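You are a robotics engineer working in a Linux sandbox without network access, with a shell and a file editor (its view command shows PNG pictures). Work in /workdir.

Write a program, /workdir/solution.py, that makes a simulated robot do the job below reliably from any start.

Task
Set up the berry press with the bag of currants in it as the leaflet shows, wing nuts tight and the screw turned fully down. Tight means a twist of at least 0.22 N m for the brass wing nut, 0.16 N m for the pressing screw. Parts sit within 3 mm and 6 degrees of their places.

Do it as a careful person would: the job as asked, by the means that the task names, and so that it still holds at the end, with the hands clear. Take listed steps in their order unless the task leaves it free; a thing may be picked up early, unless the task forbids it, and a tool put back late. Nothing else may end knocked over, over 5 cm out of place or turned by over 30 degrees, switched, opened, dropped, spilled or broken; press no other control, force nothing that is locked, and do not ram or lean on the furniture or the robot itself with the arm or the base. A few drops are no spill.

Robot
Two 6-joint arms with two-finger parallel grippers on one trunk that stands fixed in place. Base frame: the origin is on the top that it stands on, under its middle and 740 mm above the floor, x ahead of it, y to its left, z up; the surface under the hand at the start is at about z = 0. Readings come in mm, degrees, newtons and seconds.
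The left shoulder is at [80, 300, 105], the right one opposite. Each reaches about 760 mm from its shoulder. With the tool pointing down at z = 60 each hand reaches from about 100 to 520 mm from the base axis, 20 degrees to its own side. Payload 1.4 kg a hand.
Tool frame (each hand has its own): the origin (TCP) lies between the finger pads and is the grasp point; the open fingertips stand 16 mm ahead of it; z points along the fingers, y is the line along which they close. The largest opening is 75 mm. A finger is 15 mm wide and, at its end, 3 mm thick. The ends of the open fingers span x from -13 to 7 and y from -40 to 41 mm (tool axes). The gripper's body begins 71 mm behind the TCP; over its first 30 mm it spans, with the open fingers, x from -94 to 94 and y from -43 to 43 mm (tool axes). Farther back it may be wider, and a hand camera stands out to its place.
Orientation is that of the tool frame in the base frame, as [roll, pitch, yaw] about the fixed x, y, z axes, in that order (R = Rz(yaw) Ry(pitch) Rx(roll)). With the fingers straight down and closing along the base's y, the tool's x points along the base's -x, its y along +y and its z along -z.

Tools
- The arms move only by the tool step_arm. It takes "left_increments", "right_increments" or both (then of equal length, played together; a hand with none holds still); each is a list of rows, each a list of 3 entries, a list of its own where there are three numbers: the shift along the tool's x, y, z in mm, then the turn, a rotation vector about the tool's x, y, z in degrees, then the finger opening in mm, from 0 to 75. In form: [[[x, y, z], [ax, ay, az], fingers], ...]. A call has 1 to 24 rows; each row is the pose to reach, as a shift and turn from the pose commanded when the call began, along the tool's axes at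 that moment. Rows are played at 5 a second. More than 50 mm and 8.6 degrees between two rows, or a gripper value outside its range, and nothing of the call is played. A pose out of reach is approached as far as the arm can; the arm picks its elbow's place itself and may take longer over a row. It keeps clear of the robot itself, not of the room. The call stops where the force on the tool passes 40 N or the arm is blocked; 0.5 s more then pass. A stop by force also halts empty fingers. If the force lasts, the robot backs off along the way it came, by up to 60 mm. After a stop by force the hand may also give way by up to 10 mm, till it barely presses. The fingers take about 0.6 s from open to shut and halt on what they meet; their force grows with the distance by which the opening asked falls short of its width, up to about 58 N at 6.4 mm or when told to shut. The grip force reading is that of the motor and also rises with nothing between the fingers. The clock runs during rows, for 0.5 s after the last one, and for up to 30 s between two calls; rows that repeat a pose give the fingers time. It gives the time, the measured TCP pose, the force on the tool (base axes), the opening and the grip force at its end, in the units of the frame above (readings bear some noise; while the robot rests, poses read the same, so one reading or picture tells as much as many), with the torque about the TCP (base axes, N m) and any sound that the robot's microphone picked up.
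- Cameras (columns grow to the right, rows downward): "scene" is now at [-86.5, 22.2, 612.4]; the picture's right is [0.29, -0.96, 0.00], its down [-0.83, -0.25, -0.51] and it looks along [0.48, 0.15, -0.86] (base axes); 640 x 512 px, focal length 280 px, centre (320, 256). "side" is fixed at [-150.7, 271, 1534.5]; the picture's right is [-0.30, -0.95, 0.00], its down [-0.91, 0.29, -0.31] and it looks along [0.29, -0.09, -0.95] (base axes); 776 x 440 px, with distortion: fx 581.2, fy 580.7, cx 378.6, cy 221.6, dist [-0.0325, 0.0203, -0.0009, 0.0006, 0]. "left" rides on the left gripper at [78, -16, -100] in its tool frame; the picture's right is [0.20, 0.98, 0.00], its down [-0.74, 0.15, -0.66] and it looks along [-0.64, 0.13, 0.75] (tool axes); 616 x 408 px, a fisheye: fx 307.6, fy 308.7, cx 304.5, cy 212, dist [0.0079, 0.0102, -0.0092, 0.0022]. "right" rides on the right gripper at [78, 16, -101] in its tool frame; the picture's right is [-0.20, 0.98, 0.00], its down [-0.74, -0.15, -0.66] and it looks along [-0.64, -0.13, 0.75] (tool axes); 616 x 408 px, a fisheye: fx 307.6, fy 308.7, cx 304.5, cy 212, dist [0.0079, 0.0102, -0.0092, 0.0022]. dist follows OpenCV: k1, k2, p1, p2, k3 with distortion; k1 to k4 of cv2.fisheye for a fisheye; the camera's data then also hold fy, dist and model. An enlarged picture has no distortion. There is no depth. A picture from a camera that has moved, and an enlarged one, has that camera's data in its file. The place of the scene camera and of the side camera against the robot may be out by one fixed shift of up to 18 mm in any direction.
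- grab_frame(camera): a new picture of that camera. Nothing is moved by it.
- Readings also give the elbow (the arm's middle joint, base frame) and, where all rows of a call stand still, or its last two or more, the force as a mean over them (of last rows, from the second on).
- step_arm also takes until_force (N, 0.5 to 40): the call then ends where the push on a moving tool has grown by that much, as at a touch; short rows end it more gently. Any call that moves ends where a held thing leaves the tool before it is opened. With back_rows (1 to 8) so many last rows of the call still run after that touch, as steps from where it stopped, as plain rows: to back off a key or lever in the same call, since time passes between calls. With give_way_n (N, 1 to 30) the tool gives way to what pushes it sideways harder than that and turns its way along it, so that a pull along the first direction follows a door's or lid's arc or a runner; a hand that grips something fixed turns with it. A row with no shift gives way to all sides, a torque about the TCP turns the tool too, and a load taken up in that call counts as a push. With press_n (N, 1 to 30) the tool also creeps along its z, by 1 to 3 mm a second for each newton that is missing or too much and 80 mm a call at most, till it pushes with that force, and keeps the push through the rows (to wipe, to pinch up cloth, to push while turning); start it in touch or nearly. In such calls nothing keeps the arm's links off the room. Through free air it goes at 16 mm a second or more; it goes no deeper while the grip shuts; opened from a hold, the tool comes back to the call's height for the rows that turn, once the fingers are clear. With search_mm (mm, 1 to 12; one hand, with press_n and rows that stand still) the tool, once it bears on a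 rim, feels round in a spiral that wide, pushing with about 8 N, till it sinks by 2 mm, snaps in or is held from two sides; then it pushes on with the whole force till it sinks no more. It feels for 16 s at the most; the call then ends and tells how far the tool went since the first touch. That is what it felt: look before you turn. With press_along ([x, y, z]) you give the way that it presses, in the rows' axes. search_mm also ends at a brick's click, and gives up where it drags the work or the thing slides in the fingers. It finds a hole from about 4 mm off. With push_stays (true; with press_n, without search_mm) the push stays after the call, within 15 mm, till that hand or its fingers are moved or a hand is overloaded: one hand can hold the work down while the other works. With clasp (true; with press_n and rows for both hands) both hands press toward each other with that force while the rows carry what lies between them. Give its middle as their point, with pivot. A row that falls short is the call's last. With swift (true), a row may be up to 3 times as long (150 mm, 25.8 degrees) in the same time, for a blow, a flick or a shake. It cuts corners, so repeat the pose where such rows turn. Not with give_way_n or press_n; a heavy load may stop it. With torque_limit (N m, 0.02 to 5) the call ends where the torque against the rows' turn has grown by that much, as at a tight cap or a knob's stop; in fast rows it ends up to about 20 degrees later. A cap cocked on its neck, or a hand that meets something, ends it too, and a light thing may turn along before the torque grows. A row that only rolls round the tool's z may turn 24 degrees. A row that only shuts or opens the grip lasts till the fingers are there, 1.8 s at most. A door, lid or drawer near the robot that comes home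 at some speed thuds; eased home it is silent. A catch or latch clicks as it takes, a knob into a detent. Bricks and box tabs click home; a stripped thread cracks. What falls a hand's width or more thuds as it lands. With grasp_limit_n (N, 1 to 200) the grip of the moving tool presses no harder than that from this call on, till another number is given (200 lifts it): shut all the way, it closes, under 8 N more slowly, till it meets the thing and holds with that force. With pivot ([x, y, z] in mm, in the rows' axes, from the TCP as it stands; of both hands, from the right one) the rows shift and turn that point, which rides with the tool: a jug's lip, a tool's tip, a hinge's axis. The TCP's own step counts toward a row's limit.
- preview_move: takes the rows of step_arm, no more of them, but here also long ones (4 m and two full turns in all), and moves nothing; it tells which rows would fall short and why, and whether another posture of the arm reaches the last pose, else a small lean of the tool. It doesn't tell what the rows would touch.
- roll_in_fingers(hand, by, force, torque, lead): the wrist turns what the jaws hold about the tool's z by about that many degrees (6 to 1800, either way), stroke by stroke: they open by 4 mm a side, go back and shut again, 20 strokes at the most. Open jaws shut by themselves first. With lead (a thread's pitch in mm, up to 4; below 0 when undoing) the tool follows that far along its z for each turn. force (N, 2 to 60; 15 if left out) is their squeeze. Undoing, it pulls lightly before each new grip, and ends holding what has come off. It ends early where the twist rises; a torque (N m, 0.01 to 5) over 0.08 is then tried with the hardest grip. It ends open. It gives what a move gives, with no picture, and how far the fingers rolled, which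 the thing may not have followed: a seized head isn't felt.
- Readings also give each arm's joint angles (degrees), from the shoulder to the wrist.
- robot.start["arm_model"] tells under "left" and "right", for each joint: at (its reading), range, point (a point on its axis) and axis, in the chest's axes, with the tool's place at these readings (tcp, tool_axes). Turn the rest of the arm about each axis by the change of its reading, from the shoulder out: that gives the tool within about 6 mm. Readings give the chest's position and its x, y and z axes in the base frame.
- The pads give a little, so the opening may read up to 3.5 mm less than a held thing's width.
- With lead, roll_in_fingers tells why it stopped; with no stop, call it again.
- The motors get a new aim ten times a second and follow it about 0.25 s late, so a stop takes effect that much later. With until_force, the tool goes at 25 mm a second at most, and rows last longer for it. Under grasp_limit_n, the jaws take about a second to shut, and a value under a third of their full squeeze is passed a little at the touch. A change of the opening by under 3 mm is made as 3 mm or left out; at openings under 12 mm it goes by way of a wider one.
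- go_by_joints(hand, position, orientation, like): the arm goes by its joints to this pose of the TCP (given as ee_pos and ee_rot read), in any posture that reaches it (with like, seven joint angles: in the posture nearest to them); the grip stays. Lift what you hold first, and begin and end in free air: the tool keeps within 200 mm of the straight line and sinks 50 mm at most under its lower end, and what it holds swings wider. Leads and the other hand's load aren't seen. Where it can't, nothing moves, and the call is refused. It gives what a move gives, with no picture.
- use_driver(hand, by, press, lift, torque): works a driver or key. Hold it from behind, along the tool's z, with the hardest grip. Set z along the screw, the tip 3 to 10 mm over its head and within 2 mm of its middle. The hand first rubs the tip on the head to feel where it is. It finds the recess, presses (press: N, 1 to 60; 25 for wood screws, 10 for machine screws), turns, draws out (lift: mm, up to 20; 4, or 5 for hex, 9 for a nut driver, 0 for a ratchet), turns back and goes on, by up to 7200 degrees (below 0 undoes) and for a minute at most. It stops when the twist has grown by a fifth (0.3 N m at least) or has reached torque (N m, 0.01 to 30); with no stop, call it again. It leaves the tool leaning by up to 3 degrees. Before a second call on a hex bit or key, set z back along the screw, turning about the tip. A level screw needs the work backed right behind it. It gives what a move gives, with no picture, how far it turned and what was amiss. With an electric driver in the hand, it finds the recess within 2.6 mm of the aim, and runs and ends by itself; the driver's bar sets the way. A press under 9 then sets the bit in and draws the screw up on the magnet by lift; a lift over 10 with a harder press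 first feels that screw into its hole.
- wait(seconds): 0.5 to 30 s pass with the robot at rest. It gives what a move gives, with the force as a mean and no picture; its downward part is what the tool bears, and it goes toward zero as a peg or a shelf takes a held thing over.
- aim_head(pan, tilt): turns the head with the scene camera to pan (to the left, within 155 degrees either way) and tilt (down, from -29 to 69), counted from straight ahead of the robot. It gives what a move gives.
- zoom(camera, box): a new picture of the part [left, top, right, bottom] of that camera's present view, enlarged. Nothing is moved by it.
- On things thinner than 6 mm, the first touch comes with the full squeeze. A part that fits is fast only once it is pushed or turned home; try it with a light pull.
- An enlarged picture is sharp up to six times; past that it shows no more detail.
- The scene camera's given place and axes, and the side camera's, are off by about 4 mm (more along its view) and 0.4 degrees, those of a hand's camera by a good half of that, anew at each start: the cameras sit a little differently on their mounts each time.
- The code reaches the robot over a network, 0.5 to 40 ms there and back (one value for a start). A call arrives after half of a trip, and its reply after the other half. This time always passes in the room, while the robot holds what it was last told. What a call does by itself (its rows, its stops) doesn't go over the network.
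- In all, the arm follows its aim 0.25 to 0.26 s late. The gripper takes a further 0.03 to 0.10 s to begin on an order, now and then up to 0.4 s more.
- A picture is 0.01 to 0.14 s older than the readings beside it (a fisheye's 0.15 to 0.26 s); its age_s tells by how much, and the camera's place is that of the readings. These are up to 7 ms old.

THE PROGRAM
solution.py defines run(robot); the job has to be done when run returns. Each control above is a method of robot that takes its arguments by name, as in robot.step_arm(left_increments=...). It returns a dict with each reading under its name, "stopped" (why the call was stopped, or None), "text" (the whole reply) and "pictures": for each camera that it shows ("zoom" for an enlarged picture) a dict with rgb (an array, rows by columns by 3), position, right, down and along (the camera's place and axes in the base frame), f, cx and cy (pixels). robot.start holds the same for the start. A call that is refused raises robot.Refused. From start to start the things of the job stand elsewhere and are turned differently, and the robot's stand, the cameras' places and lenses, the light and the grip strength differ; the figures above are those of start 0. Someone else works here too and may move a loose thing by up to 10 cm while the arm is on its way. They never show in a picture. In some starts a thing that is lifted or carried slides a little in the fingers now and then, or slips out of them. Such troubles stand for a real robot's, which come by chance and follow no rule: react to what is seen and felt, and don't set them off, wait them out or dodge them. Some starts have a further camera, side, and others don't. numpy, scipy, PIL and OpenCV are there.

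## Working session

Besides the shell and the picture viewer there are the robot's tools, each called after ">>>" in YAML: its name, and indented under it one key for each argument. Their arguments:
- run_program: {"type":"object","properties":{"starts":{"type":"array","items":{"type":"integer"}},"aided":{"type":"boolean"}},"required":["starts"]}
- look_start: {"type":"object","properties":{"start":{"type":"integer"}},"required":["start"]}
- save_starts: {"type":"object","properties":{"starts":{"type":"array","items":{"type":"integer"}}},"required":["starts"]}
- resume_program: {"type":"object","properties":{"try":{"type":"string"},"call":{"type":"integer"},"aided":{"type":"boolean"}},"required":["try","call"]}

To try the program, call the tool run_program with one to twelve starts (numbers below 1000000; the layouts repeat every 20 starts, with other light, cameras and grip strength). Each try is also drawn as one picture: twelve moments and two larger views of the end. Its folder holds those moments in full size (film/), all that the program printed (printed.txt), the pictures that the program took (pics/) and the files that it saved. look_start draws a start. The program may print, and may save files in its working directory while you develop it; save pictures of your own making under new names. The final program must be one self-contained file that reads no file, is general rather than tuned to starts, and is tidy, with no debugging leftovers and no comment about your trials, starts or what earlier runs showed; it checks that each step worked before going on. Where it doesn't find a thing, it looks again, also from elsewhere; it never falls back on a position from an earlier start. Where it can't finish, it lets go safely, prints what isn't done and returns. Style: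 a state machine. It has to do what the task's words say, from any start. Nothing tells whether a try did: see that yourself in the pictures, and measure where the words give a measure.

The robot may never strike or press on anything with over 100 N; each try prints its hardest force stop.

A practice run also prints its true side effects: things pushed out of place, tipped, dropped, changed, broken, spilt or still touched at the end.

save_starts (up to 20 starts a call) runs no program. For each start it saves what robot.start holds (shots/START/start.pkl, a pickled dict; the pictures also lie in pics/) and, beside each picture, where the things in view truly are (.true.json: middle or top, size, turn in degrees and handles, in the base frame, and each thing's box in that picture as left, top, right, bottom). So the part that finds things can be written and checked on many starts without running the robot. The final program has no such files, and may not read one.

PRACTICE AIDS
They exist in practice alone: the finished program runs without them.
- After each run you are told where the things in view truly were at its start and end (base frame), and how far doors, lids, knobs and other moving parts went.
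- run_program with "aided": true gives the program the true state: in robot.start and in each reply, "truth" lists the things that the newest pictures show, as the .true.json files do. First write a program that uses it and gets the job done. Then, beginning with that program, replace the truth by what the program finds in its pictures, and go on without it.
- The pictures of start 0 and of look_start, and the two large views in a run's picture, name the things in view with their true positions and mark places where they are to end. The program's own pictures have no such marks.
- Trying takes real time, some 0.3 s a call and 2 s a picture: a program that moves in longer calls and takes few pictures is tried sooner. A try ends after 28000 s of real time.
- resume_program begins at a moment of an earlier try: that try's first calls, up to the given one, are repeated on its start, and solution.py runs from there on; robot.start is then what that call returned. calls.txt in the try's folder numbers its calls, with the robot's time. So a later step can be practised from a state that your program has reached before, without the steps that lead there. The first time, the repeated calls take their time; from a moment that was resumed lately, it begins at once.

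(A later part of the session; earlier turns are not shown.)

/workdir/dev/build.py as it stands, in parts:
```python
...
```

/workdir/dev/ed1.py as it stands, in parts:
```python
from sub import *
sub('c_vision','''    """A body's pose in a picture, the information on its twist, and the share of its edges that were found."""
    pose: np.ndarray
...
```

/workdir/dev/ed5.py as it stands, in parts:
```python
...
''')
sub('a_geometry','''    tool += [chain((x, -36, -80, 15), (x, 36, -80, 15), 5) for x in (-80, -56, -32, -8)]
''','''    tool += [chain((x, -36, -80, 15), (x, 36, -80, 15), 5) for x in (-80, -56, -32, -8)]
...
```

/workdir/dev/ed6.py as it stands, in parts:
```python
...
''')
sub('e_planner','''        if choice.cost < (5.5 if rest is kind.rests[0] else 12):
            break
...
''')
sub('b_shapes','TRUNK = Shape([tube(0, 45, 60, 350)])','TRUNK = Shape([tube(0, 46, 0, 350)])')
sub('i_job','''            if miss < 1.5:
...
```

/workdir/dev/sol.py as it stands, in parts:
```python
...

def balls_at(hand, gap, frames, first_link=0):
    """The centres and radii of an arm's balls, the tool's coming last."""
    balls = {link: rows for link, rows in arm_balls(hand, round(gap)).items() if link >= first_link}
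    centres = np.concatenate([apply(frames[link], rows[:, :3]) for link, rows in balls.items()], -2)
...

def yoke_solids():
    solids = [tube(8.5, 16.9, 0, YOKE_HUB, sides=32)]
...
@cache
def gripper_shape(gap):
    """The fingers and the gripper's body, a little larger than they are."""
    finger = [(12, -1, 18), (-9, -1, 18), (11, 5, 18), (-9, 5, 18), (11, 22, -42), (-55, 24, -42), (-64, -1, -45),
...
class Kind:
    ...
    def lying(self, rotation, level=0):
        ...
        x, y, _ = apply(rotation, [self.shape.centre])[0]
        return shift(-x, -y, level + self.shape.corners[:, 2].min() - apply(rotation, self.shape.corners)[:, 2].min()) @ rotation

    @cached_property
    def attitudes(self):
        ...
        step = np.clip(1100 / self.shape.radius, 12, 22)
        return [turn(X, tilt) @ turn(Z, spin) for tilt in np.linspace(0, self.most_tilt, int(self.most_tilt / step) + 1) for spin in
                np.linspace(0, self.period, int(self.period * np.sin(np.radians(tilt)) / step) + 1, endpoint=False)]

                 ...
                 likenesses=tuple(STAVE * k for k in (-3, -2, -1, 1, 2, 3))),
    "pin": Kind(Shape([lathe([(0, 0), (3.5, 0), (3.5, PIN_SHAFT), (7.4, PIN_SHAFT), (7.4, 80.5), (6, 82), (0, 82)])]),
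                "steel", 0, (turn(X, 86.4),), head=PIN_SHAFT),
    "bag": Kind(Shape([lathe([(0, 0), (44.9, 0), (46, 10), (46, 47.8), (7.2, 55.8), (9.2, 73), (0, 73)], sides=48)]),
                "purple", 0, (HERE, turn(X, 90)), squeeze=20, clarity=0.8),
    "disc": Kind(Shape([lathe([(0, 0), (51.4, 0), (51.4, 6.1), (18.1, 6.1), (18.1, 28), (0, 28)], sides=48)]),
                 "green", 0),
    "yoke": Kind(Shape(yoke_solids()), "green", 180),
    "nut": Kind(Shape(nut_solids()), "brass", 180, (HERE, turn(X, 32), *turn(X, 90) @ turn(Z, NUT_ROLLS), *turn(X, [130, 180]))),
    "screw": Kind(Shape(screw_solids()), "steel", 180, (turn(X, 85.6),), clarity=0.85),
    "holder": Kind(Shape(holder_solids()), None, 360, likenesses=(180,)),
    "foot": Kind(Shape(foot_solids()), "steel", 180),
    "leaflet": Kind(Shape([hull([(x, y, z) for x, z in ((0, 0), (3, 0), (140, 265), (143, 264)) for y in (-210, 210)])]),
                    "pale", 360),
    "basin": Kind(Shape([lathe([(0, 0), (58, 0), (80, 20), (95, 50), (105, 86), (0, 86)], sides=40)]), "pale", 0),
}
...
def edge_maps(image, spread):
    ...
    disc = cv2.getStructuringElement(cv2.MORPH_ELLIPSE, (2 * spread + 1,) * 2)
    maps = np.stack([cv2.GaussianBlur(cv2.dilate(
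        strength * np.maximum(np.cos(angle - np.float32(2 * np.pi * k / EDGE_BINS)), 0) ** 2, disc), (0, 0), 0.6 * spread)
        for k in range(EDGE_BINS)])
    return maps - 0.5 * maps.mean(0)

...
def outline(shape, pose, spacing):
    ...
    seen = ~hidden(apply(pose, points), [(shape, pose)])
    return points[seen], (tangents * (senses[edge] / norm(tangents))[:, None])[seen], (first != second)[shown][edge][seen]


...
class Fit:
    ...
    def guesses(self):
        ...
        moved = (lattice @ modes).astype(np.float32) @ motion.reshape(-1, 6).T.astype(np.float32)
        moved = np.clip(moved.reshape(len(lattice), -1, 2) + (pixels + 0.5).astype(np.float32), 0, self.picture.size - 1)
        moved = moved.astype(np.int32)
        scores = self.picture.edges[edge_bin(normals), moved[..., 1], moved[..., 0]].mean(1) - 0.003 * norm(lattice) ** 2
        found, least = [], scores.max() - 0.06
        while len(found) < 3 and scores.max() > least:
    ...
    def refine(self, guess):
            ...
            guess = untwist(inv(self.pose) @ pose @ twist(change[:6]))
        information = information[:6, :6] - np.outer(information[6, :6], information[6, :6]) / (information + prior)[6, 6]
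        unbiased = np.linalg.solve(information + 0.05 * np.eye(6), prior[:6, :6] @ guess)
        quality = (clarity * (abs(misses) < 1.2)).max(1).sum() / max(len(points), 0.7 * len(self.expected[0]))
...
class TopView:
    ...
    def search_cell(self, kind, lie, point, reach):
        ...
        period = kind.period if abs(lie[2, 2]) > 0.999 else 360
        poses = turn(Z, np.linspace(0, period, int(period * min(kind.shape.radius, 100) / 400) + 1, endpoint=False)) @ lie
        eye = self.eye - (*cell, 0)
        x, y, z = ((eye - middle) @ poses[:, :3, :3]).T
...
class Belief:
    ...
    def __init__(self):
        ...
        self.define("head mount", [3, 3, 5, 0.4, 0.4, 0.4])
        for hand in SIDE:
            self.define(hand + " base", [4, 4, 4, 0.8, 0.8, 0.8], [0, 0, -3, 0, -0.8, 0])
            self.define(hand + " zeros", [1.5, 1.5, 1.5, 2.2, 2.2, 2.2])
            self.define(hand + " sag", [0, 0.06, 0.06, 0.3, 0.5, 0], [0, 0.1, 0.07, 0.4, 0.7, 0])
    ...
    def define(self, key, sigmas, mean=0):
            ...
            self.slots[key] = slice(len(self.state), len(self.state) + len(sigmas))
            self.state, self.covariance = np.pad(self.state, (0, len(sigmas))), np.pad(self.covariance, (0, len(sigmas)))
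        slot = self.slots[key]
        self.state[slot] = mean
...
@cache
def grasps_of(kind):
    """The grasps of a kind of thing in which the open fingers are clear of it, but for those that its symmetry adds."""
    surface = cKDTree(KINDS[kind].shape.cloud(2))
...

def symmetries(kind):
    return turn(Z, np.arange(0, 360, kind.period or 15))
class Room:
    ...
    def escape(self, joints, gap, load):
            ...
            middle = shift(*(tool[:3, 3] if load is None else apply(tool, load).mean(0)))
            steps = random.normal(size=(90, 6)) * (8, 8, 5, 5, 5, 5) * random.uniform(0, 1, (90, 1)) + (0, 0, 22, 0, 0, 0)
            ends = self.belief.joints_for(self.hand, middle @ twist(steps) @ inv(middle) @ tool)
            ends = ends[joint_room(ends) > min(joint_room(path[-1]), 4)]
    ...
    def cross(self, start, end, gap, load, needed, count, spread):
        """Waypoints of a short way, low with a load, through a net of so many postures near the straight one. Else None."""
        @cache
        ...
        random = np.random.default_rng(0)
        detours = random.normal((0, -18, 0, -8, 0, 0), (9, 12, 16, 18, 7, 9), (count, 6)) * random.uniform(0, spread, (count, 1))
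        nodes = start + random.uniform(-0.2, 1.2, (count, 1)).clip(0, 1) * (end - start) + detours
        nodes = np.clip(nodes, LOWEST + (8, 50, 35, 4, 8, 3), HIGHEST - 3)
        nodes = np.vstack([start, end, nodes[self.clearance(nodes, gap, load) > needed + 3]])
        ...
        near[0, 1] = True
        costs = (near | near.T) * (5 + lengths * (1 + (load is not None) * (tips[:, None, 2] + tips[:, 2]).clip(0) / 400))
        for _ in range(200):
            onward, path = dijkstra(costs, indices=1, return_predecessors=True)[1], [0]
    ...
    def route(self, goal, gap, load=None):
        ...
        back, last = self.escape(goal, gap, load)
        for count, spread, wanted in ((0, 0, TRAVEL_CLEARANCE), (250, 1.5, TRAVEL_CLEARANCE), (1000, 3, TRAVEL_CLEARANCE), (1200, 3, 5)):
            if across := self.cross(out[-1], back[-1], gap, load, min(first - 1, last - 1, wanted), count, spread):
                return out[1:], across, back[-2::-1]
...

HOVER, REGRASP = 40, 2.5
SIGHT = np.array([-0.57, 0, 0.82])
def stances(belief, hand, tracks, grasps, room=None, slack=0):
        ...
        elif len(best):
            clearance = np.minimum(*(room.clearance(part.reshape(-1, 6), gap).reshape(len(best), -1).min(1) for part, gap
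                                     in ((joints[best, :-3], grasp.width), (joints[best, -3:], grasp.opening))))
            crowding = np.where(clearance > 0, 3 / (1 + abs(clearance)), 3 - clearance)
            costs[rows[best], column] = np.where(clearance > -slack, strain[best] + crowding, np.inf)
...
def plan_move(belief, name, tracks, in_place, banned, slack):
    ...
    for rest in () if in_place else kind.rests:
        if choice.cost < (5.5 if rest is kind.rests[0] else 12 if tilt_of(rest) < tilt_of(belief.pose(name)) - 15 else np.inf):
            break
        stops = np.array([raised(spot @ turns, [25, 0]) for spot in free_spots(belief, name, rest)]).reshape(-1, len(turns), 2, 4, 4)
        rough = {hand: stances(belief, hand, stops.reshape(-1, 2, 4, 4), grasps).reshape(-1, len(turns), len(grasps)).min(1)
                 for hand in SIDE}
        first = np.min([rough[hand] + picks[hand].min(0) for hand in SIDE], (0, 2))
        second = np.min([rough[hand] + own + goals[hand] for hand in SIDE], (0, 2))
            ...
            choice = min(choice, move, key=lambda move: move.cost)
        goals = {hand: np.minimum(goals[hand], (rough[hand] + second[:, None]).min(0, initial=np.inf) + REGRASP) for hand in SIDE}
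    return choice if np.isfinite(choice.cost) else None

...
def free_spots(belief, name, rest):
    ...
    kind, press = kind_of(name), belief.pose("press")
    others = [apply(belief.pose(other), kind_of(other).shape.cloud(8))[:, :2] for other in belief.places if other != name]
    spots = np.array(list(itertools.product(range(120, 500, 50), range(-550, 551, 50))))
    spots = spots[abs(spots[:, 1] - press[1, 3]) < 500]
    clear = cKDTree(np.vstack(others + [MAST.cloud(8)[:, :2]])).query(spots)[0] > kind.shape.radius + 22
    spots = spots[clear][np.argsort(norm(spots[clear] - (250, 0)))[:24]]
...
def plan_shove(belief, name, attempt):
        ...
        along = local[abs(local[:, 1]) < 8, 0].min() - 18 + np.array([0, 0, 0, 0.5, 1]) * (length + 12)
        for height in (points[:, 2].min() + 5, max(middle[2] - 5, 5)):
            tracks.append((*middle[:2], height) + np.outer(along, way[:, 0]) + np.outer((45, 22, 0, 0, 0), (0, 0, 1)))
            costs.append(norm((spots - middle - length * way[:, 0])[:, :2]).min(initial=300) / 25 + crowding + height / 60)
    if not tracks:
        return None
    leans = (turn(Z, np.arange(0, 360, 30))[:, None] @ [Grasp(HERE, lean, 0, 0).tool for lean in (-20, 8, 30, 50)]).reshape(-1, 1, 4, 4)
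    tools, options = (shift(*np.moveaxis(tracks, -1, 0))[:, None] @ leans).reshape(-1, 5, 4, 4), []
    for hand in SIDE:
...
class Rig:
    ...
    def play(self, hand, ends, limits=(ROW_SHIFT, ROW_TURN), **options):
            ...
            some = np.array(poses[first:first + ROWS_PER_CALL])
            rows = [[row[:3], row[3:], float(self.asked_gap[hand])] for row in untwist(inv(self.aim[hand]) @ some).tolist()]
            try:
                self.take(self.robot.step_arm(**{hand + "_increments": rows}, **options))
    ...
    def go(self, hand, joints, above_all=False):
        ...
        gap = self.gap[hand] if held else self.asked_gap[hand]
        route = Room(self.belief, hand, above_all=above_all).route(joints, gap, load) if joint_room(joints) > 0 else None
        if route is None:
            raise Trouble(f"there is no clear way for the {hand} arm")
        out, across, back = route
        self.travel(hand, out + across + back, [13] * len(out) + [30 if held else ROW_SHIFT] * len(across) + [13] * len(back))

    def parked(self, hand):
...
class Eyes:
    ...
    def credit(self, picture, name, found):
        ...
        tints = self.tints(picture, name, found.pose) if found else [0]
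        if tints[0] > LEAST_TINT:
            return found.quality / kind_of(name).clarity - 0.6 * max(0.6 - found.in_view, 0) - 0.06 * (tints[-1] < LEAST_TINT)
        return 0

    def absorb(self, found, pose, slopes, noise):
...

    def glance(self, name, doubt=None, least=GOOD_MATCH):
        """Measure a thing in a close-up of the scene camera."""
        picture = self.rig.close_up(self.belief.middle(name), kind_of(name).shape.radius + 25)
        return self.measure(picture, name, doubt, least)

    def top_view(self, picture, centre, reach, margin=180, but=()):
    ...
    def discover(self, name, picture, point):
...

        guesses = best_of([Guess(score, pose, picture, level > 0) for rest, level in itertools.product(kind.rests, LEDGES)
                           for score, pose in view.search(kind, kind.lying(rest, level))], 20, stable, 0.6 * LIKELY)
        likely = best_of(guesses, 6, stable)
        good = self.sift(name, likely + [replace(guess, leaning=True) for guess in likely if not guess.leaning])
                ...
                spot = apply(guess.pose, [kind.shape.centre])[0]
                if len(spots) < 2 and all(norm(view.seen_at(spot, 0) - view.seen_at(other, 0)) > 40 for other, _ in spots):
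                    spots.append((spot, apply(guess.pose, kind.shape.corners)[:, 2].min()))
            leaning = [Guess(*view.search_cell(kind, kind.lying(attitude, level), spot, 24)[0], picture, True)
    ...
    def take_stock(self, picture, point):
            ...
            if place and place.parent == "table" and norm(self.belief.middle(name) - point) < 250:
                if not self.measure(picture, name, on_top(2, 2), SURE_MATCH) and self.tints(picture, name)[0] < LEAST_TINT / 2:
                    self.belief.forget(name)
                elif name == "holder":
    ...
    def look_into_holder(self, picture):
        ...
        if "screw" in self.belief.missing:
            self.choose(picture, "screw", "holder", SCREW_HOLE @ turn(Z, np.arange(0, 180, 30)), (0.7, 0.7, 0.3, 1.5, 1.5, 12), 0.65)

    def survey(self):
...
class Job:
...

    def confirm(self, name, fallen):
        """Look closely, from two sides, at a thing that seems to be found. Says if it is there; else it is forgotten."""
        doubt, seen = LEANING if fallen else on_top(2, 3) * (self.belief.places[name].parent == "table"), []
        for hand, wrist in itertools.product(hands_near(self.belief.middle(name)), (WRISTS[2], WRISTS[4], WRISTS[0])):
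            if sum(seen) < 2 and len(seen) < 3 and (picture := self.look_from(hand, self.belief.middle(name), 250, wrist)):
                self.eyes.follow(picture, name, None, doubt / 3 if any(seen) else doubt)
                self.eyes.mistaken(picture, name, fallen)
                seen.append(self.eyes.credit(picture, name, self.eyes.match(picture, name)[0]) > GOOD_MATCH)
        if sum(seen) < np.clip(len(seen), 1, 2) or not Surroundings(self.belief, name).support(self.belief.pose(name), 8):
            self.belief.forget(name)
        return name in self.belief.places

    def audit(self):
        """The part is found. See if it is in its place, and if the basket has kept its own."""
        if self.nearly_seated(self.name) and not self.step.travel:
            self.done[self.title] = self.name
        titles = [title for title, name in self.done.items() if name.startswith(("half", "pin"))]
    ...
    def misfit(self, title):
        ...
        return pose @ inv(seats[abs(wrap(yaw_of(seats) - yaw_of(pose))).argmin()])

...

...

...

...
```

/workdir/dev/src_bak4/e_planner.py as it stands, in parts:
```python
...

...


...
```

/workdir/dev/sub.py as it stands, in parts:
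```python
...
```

```bash
cd /workdir/dev; cp -r src src_bak8; cat > ed7.py <<'E'
from sub import *
sub('a_geometry','def balls_at(hand, gap, frames, first_link=0):','def balls_at(hand, gap, frames):')
sub('a_geometry','balls = {link: rows for link, rows in arm_balls(hand, round(gap)).items() if link >= first_link}','balls = arm_balls(hand, round(gap))')
sub('b_shapes','''        return shift(-x, -y, level + self.shape.corners[:, 2].min() - apply(rotation, self.shape.corners)[:, 2].min()) @ rotation
''','''        sunk = self.shape.corners[:, 2].min() - apply(rotation, self.shape.corners)[:, 2].min()
        return shift(-x, -y, level + sunk) @ rotation
''')
sub('b_shapes','''        return [turn(X, tilt) @ turn(Z, spin) for tilt in np.linspace(0, self.most_tilt, int(self.most_tilt / step) + 1) for spin in
''','''        tilts = np.linspace(0, self.most_tilt, int(self.most_tilt / step) + 1)
        return [turn(X, tilt) @ turn(Z, spin) for tilt in tilts for spin in
''')
sub('b_shapes','''"brass", 180, (HERE, turn(X, 32), *turn(X, 90)''','''"brass", 180,
                (HERE, turn(X, 32), *turn(X, 90)''')
sub('b_shapes','''    "leaflet": Kind(Shape([hull([(x, y, z) for x, z in ((0, 0), (3, 0), (140, 265), (143, 264)) for y in (-210, 210)])]),
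                    "pale", 360),
''','''    "leaflet": Kind(Shape(leaflet_solids()), "pale", 360),
''')
sub('b_shapes','''@cache
def gripper_shape''','''def leaflet_solids():
    return [hull([(x, y, z) for x, z in ((0, 0), (3, 0), (140, 265), (143, 264)) for y in (-210, 210)])]


@cache
def gripper_shape''')
sub('b_shapes','''    "pin": Kind(Shape([lathe([(0, 0), (3.5, 0), (3.5, PIN_SHAFT), (7.4, PIN_SHAFT), (7.4, 80.5), (6, 82), (0, 82)])]),
                "steel", 0, (turn(X, 86.4),), head=PIN_SHAFT),
    "bag": Kind(Shape([lathe([(0, 0), (44.9, 0), (46, 10), (46, 47.8), (7.2, 55.8), (9.2, 73), (0, 73)], sides=48)]),
                "purple", 0, (HERE, turn(X, 90)), squeeze=20, clarity=0.8),
    "disc": Kind(Shape([lathe([(0, 0), (51.4, 0), (51.4, 6.1), (18.1, 6.1), (18.1, 28), (0, 28)], sides=48)]),
                 "green", 0),
''','''    "pin": Kind(Shape(pin_solids()), "steel", 0, (turn(X, 86.4),), head=PIN_SHAFT),
    "bag": Kind(Shape(bag_solids()), "purple", 0, (HERE, turn(X, 90)), squeeze=20, clarity=0.8),
    "disc": Kind(Shape(disc_solids()), "green", 0),
''')
sub('b_shapes','''def yoke_solids():''','''def pin_solids():
    return [lathe([(0, 0), (3.5, 0), (3.5, PIN_SHAFT), (7.4, PIN_SHAFT), (7.4, 80.5), (6, 82), (0, 82)])]


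def bag_solids():
    return [lathe([(0, 0), (44.9, 0), (46, 10), (46, 47.8), (7.2, 55.8), (9.2, 73), (0, 73)], sides=48)]


def disc_solids():
    return [lathe([(0, 0), (51.4, 0), (51.4, 6.1), (18.1, 6.1), (18.1, 28), (0, 28)], sides=48)]


def yoke_solids():''')
sub('c_vision','''    maps = np.stack([cv2.GaussianBlur(cv2.dilate(
        strength * np.maximum(np.cos(angle - np.float32(2 * np.pi * k / EDGE_BINS)), 0) ** 2, disc), (0, 0), 0.6 * spread)
        for k in range(EDGE_BINS)])
''','''    shares = (np.maximum(np.cos(angle - np.float32(2 * np.pi * k / EDGE_BINS)), 0) ** 2 for k in range(EDGE_BINS))
    maps = np.stack([cv2.GaussianBlur(cv2.dilate(strength * share, disc), (0, 0), 0.6 * spread) for share in shares])
''')
sub('c_vision','''    return points[seen], (tangents * (senses[edge] / norm(tangents))[:, None])[seen], (first != second)[shown][edge][seen]
''','''    tangents = tangents * (senses[edge] / norm(tangents))[:, None]
    return points[seen], tangents[seen], (first != second)[shown][edge][seen]
''')
sub('c_vision','''        moved = np.clip(moved.reshape(len(lattice), -1, 2) + (pixels + 0.5).astype(np.float32), 0, self.picture.size - 1)
        moved = moved.astype(np.int32)
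        scores = self.picture.edges[edge_bin(normals), moved[..., 1], moved[..., 0]].mean(1) - 0.003 * norm(lattice) ** 2
''','''        moved = moved.reshape(len(lattice), -1, 2) + (pixels + 0.5).astype(np.float32)
        columns, rows = np.moveaxis(np.clip(moved, 0, self.picture.size - 1).astype(np.int32), -1, 0)
        scores = self.picture.edges[edge_bin(normals), rows, columns].mean(1) - 0.003 * norm(lattice) ** 2
''')
sub('c_vision','''        information = information[:6, :6] - np.outer(information[6, :6], information[6, :6]) / (information + prior)[6, 6]
''','''        shared = information[6, :6]
        information = information[:6, :6] - np.outer(shared, shared) / (information + prior)[6, 6]
''')
sub('c_vision','''        poses = turn(Z, np.linspace(0, period, int(period * min(kind.shape.radius, 100) / 400) + 1, endpoint=False)) @ lie
''','''        yaws = np.linspace(0, period, int(period * min(kind.shape.radius, 100) / 400) + 1, endpoint=False)
        poses = turn(Z, yaws) @ lie
''')
sub('d_belief','''            self.state, self.covariance = np.pad(self.state, (0, len(sigmas))), np.pad(self.covariance, (0, len(sigmas)))
''','''            self.state = np.pad(self.state, (0, len(sigmas)))
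            self.covariance = np.pad(self.covariance, (0, len(sigmas)))
''')
sub('d_belief','''/ 2



class''','''/ 2


class''')
between('e_planner','@cache\ndef grasps_of','def symmetries','''ACROSS, BOTH_WAYS = turn(Z, 90), turn(Z, [90, -90])
BESIDE = ACROSS @ turn(Y, -90) @ shift(z=-4)


def family(frame, width, spare, cost=0, leans=LEANS, **more):
    """The grasps at one spot, with the fingers opened so much wider on each side before they shut."""
    opening = min(width + 2 * spare, WIDE_OPEN)
    return [Grasp(frame, lean, width, opening, cost + (lean / 32) ** 2, **more) for lean in leans]


def grid_grasps():
    yield from family(shift(z=4) @ ACROSS, 10.6, 7)
    for way in BOTH_WAYS:
        yield from family(shift(23, 0, 7) @ way, 56.7, 7, 0.6)
        yield from family(shift(37.5, 0, 7) @ way, 27.7, 7, 0.8)


def half_grasps():
    """By a stave at its top and, for a half that has fallen over, at its foot, by the last stave's edge or by a lug."""
    for stave, way in itertools.product(np.arange(-3.5, 4), BOTH_WAYS):
        wall, last = turn(Z, STAVE * stave) @ shift(56.2), abs(stave) > 3
        top, cost = shift(z=81 if last else 79.5) @ wall @ way, 0.15 * stave ** 2 + 2 * last
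        yield from family(top, 6.4, 8, cost)
        if abs(stave) > 2:
            yield from family(top, 6.4, 8, cost + 3, (-56, -44, 66))
            yield from family(shift(z=10.5) @ turn(X, 180) @ wall @ way, 6.4, 8, 1, (*STEEP_LEANS, 66))
        if last:
            below_lugs = shift(z=16 + 5 * np.sign(stave)) @ wall @ turn(X, -90 * np.sign(stave))
            yield from family(below_lugs @ way, 6.4, 8, 2, (0, -16), rise=0)
    lugs = shift(0, LUG_SPACING * np.array([-1, -1, 1]), [28.4, 64.4, 38.6])
    for lug, way, angle in itertools.product(lugs, turn(X, [90, -90]), range(0, 360, 24)):
        yield from family(lug @ way @ turn(Y, angle) @ shift(z=-5), 9.1, 7, 4, (0,), rise=0)


def pin_grasps():
    yield from family(shift(z=70), 14.8, 7, round=True)
    for way, (height, width, cost) in itertools.product(turn(Z, [0, 180]), ((74, 14.8, 1), (35, 7, 3))):
        yield from family(shift(z=height) @ BESIDE @ way, width, 7, cost, STEEP_LEANS, round=True, rise=0)


def bag_grasps():
    yield from family(shift(z=58), 17, 10, round=True)
    yield from family(shift(z=66) @ BESIDE, 17, 10, 3, (0, -16, -32), round=True, rise=0)


def disc_grasps():
    yield from family(shift(z=11), 37, 8, round=True)


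def yoke_grasps():
    for skew in (-28, -14, 0, 14, 28):
        yield from family(shift(z=3) @ turn(Z, 90 + skew), 33.8, 9, (skew / 28) ** 2, round=True)


def nut_grasps():
    """By the hub, across the wings of a nut that lies on its side, roughly, and across the wings of an upright one."""
    nut = KINDS["nut"]
    for skew in (-24, 0, 24):
        yield from family(shift(z=2) @ turn(Z, skew), 21, 9, (skew / 24) ** 2, round=True)
    for roll, way in itertools.product(NUT_ROLLS, BOTH_WAYS):
        on_side = shift(z=11.5) @ turn(Z, -roll) @ turn(X, -90) @ shift(z=-9.5) @ way
        yield from family(on_side, 42 * np.cos(np.radians(roll)), 7, 2, STEEP_LEANS, round=True, rise=0)
    for rest, way in itertools.product(turn(X, [90, 130]), turn(Z, [*range(-60, 61, 30), *range(120, 241, 30)])):
        frame = inv(nut.lying(rest)) @ way @ shift(z=2.5)
        points = apply(inv(frame), nut.shape.cloud(2))
        span = points[abs(points[:, 0]) < 11, 1]
        yield from family(frame @ shift(y=(span.min() + span.max()) / 2), np.ptp(span), 6, 6, (-16, 8, 32), rough=True)
    yield from family(shift(z=6) @ ACROSS, 43, 7, 1.5)


def screw_grasps():
    """By the head, by the spindle, and by either arm of the bar."""
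    yield from family(shift(z=71), 23.8, 8, round=True)
    spindle = shift(z=43) @ BESIDE @ turn(Z, 180)
    yield from family(spindle, 13.4, 8, 0.5, (40, 32, 24, 16, 0, -12), round=True, rise=0)
    for along, way in itertools.product((28, -28), turn(Z, [0, 180])):
        yield from family(shift(along, -5, BAR_HEIGHT) @ turn(X, -90) @ way, 11.8, 8, 2, (0, 16, 32), round=True)


GRASPS = {"grid": grid_grasps, "half": half_grasps, "pin": pin_grasps, "bag": bag_grasps, "disc": disc_grasps,
          "yoke": yoke_grasps, "nut": nut_grasps, "screw": screw_grasps}


@cache
def grasps_of(kind):
    """The grasps of a kind of thing in which the open fingers are clear of it, but for those that its symmetry adds."""
    surface = cKDTree(KINDS[kind].shape.cloud(2))

    def clear(grasp):
        balls = arm_balls("left", round(grasp.opening))[6]
        return (surface.query(apply(grasp.tool, balls[:, :3]))[0] > balls[:, 3] + 1).all()

    return list(filter(clear, GRASPS[kind]()))


''')
sub('e_planner','''            steps = random.normal(size=(90, 6)) * (8, 8, 5, 5, 5, 5) * random.uniform(0, 1, (90, 1)) + (0, 0, 22, 0, 0, 0)
''','''            steps = random.normal(0, (8, 8, 5, 5, 5, 5), (90, 6)) * random.uniform(0, 1, (90, 1)) + (0, 0, 22, 0, 0, 0)
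''')
sub('e_planner','"""Waypoints of a short way, low with a load, through a net of so many postures near the straight one. Else None."""','"""Waypoints of a short way, low with a load, through a net of so many postures. Else None."""')
sub('e_planner','''        detours = random.normal((0, -18, 0, -8, 0, 0), (9, 12, 16, 18, 7, 9), (count, 6)) * random.uniform(0, spread, (count, 1))
''','''        detours = random.normal((0, -18, 0, -8, 0, 0), (9, 12, 16, 18, 7, 9), (count, 6))
        detours *= random.uniform(0, spread, (count, 1))
''')
sub('e_planner','''        costs = (near | near.T) * (5 + lengths * (1 + (load is not None) * (tips[:, None, 2] + tips[:, 2]).clip(0) / 400))
''','''        heights = (tips[:, None, 2] + tips[:, 2]).clip(0) * (load is not None)
        costs = (near | near.T) * (5 + lengths * (1 + heights / 400))
''')
sub('e_planner','''        for count, spread, wanted in ((0, 0, TRAVEL_CLEARANCE), (250, 1.5, TRAVEL_CLEARANCE), (1000, 3, TRAVEL_CLEARANCE), (1200, 3, 5)):
''','''        for count, spread, wanted in zip((0, 250, 1000, 1200), (0, 1.5, 3, 3), (TRAVEL_CLEARANCE,) * 3 + (5,)):
''')
sub('e_planner','''            clearance = np.minimum(*(room.clearance(part.reshape(-1, 6), gap).reshape(len(best), -1).min(1) for part, gap
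                                     in ((joints[best, :-3], grasp.width), (joints[best, -3:], grasp.opening))))
''','''            shut, opened = (room.clearance(part.reshape(-1, 6), gap).reshape(len(best), -1).min(1)
                            for part, gap in ((joints[best, :-3], grasp.width), (joints[best, -3:], grasp.opening)))
            clearance = np.minimum(shut, opened)
''')
sub('e_planner','''        if choice.cost < (5.5 if rest is kind.rests[0] else 12 if tilt_of(rest) < tilt_of(belief.pose(name)) - 15 else np.inf):
            break
        stops = np.array([raised(spot @ turns, [25, 0]) for spot in free_spots(belief, name, rest)]).reshape(-1, len(turns), 2, 4, 4)
        rough = {hand: stances(belief, hand, stops.reshape(-1, 2, 4, 4), grasps).reshape(-1, len(turns), len(grasps)).min(1)
                 for hand in SIDE}
''','''        righter = tilt_of(rest) < tilt_of(belief.pose(name)) - 15
        if choice.cost < (EASY if rest is kind.rests[0] else AWKWARD if righter else np.inf):
            break
        stops = raised((free_spots(belief, name, rest)[:, None] @ turns).reshape(-1, 4, 4), [25, 0])
        rough = {hand: stances(belief, hand, stops, grasps).reshape(-1, len(turns), len(grasps)).min(1)
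                 for hand in SIDE}
        stops = stops.reshape(-1, len(turns), 2, 4, 4)
''')
sub('e_planner','HOVER, REGRASP = 40, 2.5','HOVER = 40\nREGRASP, EASY, AWKWARD = 2.5, 5.5, 12')
sub('e_planner','''        goals = {hand: np.minimum(goals[hand], (rough[hand] + second[:, None]).min(0, initial=np.inf) + REGRASP) for hand in SIDE}
''','''        for hand in SIDE:
            goals[hand] = np.minimum(goals[hand], (rough[hand] + second[:, None]).min(0, initial=np.inf) + REGRASP)
''')
sub('e_planner','''    others = [apply(belief.pose(other), kind_of(other).shape.cloud(8))[:, :2] for other in belief.places if other != name]
''','''    others = [apply(belief.pose(other), kind_of(other).shape.cloud(8)) for other in belief.places if other != name]
''')
sub('e_planner','np.vstack(others + [MAST.cloud(8)[:, :2]])).query','np.vstack(others + [MAST.cloud(8)])[:, :2]).query')
sub('e_planner','''        for height in (points[:, 2].min() + 5, max(middle[2] - 5, 5)):
''','''        remoteness = norm((spots - middle - length * way[:, 0])[:, :2]).min(initial=300)
        for height in (points[:, 2].min() + 5, max(middle[2] - 5, 5)):
''')
sub('e_planner','costs.append(norm((spots - middle - length * way[:, 0])[:, :2]).min(initial=300) / 25 + crowding + height / 60)','costs.append(remoteness / 25 + crowding + height / 60)')
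sub('e_planner','''    leans = (turn(Z, np.arange(0, 360, 30))[:, None] @ [Grasp(HERE, lean, 0, 0).tool for lean in (-20, 8, 30, 50)]).reshape(-1, 1, 4, 4)
''','''    leans = [Grasp(HERE, lean, 0, 0).tool for lean in (-20, 8, 30, 50)]
    leans = (turn(Z, np.arange(0, 360, 30))[:, None] @ leans).reshape(-1, 1, 4, 4)
''')
sub('f_rig','''            rows = [[row[:3], row[3:], float(self.asked_gap[hand])] for row in untwist(inv(self.aim[hand]) @ some).tolist()]
''','''            steps = untwist(inv(self.aim[hand]) @ some).tolist()
            rows = [[step[:3], step[3:], float(self.asked_gap[hand])] for step in steps]
''')
sub('f_rig','''        route = Room(self.belief, hand, above_all=above_all).route(joints, gap, load) if joint_room(joints) > 0 else None
        if route is None:
''','''        route = joint_room(joints) > 0 and Room(self.belief, hand, above_all=above_all).route(joints, gap, load)
        if not route:
''')
sub('f_rig','''        self.travel(hand, out + across + back, [13] * len(out) + [30 if held else ROW_SHIFT] * len(across) + [13] * len(back))
''','''        strides = [13] * len(out) + [30 if held else ROW_SHIFT] * len(across) + [13] * len(back)
        self.travel(hand, out + across + back, strides)
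''')
sub('g_eyes','''        if tints[0] > LEAST_TINT:
            return found.quality / kind_of(name).clarity - 0.6 * max(0.6 - found.in_view, 0) - 0.06 * (tints[-1] < LEAST_TINT)
''','''        if tints[0] > LEAST_TINT:
            flaws = 0.6 * max(0.6 - found.in_view, 0) + 0.06 * (tints[-1] < LEAST_TINT)
            return found.quality / kind_of(name).clarity - flaws
''')
sub('g_eyes','def glance(self, name, doubt=None, least=GOOD_MATCH):','def glance(self, name, doubt=None):')
sub('g_eyes','''        return self.measure(picture, name, doubt, least)
''','''        return self.measure(picture, name, doubt)
''')
sub('g_eyes','''        guesses = best_of([Guess(score, pose, picture, level > 0) for rest, level in itertools.product(kind.rests, LEDGES)
                           for score, pose in view.search(kind, kind.lying(rest, level))], 20, stable, 0.6 * LIKELY)
''','''        guesses = [Guess(score, pose, picture, level > 0) for rest, level in itertools.product(kind.rests, LEDGES)
                   for score, pose in view.search(kind, kind.lying(rest, level))]
        guesses = best_of(guesses, 20, stable, 0.6 * LIKELY)
''')
sub('g_eyes','''                if len(spots) < 2 and all(norm(view.seen_at(spot, 0) - view.seen_at(other, 0)) > 40 for other, _ in spots):
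''','''                apart = all(norm(view.seen_at(spot, 0) - view.seen_at(other, 0)) > 40 for other, _ in spots)
                if apart and len(spots) < 2:
''')
sub('g_eyes','''                if not self.measure(picture, name, on_top(2, 2), SURE_MATCH) and self.tints(picture, name)[0] < LEAST_TINT / 2:
''','''                seen = self.measure(picture, name, on_top(2, 2), SURE_MATCH)
                if not seen and self.tints(picture, name)[0] < LEAST_TINT / 2:
''')
sub('g_eyes','''            self.choose(picture, "screw", "holder", SCREW_HOLE @ turn(Z, np.arange(0, 180, 30)), (0.7, 0.7, 0.3, 1.5, 1.5, 12), 0.65)
''','''            poses = SCREW_HOLE @ turn(Z, np.arange(0, 180, 30))
            self.choose(picture, "screw", "holder", poses, (0.7, 0.7, 0.3, 1.5, 1.5, 12), 0.65)
''')
between('i_job','    def confirm(self','    def audit','''    def confirm(self, name, fallen):
        """Look closely, from two sides, at a thing that seems to be found. Says if it is there; else forgets it."""
        doubt, seen = LEANING if fallen else on_top(2, 3) * (self.belief.places[name].parent == "table"), []
        for hand, wrist in itertools.product(hands_near(self.belief.middle(name)), (WRISTS[2], WRISTS[4], WRISTS[0])):
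            if sum(seen) == 2 or len(seen) == 3:
                break
            if picture := self.look_from(hand, self.belief.middle(name), 250, wrist):
                self.eyes.follow(picture, name, None, doubt / 3 if any(seen) else doubt)
                self.eyes.mistaken(picture, name, fallen)
                seen.append(self.eyes.credit(picture, name, self.eyes.match(picture, name)[0]) > GOOD_MATCH)
        stable = Surroundings(self.belief, name).support(self.belief.pose(name), 8)
        if sum(seen) < np.clip(len(seen), 1, 2) or not stable:
            self.belief.forget(name)
        return name in self.belief.places

''')
sub('i_job','''        seats, pose = next(step.seats for step in STEPS if step.title == title), self.belief.relative(self.done[title], "press")
''','''        seats = next(step.seats for step in STEPS if step.title == title)
        pose = self.belief.relative(self.done[title], "press")
''')
sub('i_job','''        self.name, self.move = min(((name, move) for name, move in moves.items() if move), key=lambda pair: pair[1].cost)
''','''        self.name = min(filter(moves.get, moves), key=lambda name: moves[name].cost)
        self.move = moves[self.name]
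''')
sub('i_job','''        found = self.belief.places[self.name].parent == "table" and plan_shove(self.belief, self.name, self.attempts[self.title])
''','''        loose = self.belief.places[self.name].parent == "table"
        found = loose and plan_shove(self.belief, self.name, self.attempts[self.title])
''')
sub('i_job','''        return self.eyes.follow(picture, name, on_top(0.3, 0.2), on_top(1, 1) * (4 if name.startswith(("half", "pin")) else 1))
''','''        most = on_top(4, 4) if name.startswith(("half", "pin")) else on_top(1, 1)
        return self.eyes.follow(picture, name, on_top(0.3, 0.2), most)
''')
sub('i_job','''        lugs = np.outer((1,) if "front pin" in self.done else (1, -1), (LUG_SPACING, 0, 0)) + (0, 0, HALF_SEAT + TOP_LUG)
''','''        sides = (1,) if "front pin" in self.done else (1, -1)
        lugs = np.array([(side * LUG_SPACING, 0, HALF_SEAT + TOP_LUG) for side in sides])
''')
sub('i_job','''        steps = [step for k, step in enumerate(STEPS[:count])
                 if k == count - 1 or step.kind == "pin" or step.kind == "half" and STEPS[count - 1].title == "back pin"]
''','''        last = STEPS[count - 1]
        steps = [step for step in STEPS[:count]
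                 if step is last or step.kind == "pin" or step.kind == "half" and last.title == "back pin"]
''')
sub('i_job','''        return self.eyes.choose(picture, self.name, "press", poses, (*sigmas, 12 * bool(kind_of(self.name).period)), least)
''','''        turning = 12 if kind_of(self.name).period else 0
        return self.eyes.choose(picture, self.name, "press", poses, (*sigmas, turning), least)
''')
sub('i_job','''        start, slow = self.bearing(), self.height_left() < 1.3
        stopped = self.swing(turning.last, 2.5 if slow else 7.5, NUT_PITCH * (start - turning.last) / 360, torque_limit=0.2)
''','''        start, stride = self.bearing(), 2.5 if self.height_left() < 1.3 else 7.5
        stopped = self.swing(turning.last, stride, NUT_PITCH * (start - turning.last) / 360, torque_limit=0.2)
''')
sub('i_job','''        needed, pivot = NUT_TWIST + self.turning.drag, shift(*self.belief.pose(self.name)[:3, 3] - self.rig.offset(self.hand))
''','''        needed = NUT_TWIST + self.turning.drag
        pivot = shift(*self.belief.pose(self.name)[:3, 3] - self.rig.offset(self.hand))
''')
E
cp sol.py sol_prev.py; python3 ed7.py; python3 build.py; awk 'length>120{print FILENAME":"FNR": "$0}' src/*.py; python3 unused.py; export OMP_NUM_THREADS=1; python3 - <<'E'
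import sol,sol_prev,numpy as np
for k in sol.GRASPS:
    a,b=sol.grasps_of(k),sol_prev.grasps_of(k); print(k,len(a),len(b),all(np.allclose(x.tool,y.tool) and (x.cost,x.width,x.opening,x.round,x.rise,x.rough)==(y.cost,y.width,y.opening,y.round,y.rise,y.rough) for x,y in zip(a,b)))
E
python3 t5.py all 18 1 | cut -c1-300; python3 t35.py '039/62:151:half 2' '039/62:127:half 2'
```

```text
grid 50 50 True
half 271 271 True
pin 46 46 True
bag 13 13 True
disc 10 10 True
yoke 50 50 True
nut 152 152 True
screw 28 28 True
18 gr:l8w28z7(3.5) ha:l24(4.4) ha:l24(1.3) pi:l32(1.4) pi:l48(3.4) ba:l24(0.9) di:l16(0.7) yo:r48(4.2) nu:l24(3.3)/l120 nu:r40(2.7)/l128 sc:l32w12z77(7.7)>l16w13z43(3.2)/l0 15
1 gr:l16w57z7(2.3) ha:l24(1.3) ha:r24(1.9) pi:r24(1.4) pi:r32(1.7) ba:r24(1.1) di:r16(0.8) yo:r24(2.7) nu:l24(2.3)/l120 nu:l48(3.3)/r120 sc:r0w13z43(8.8)>l40w13z43(5.2)/r0 17
039/62:151:half 2 l-16w6(14)^116>90>l66w6(8)^143>0>l24w6(1)^297 10
039/62:127:half 2 l56w6(17)^89>90>l56w6(8)^122>0>l24w6(1)^252 9
```

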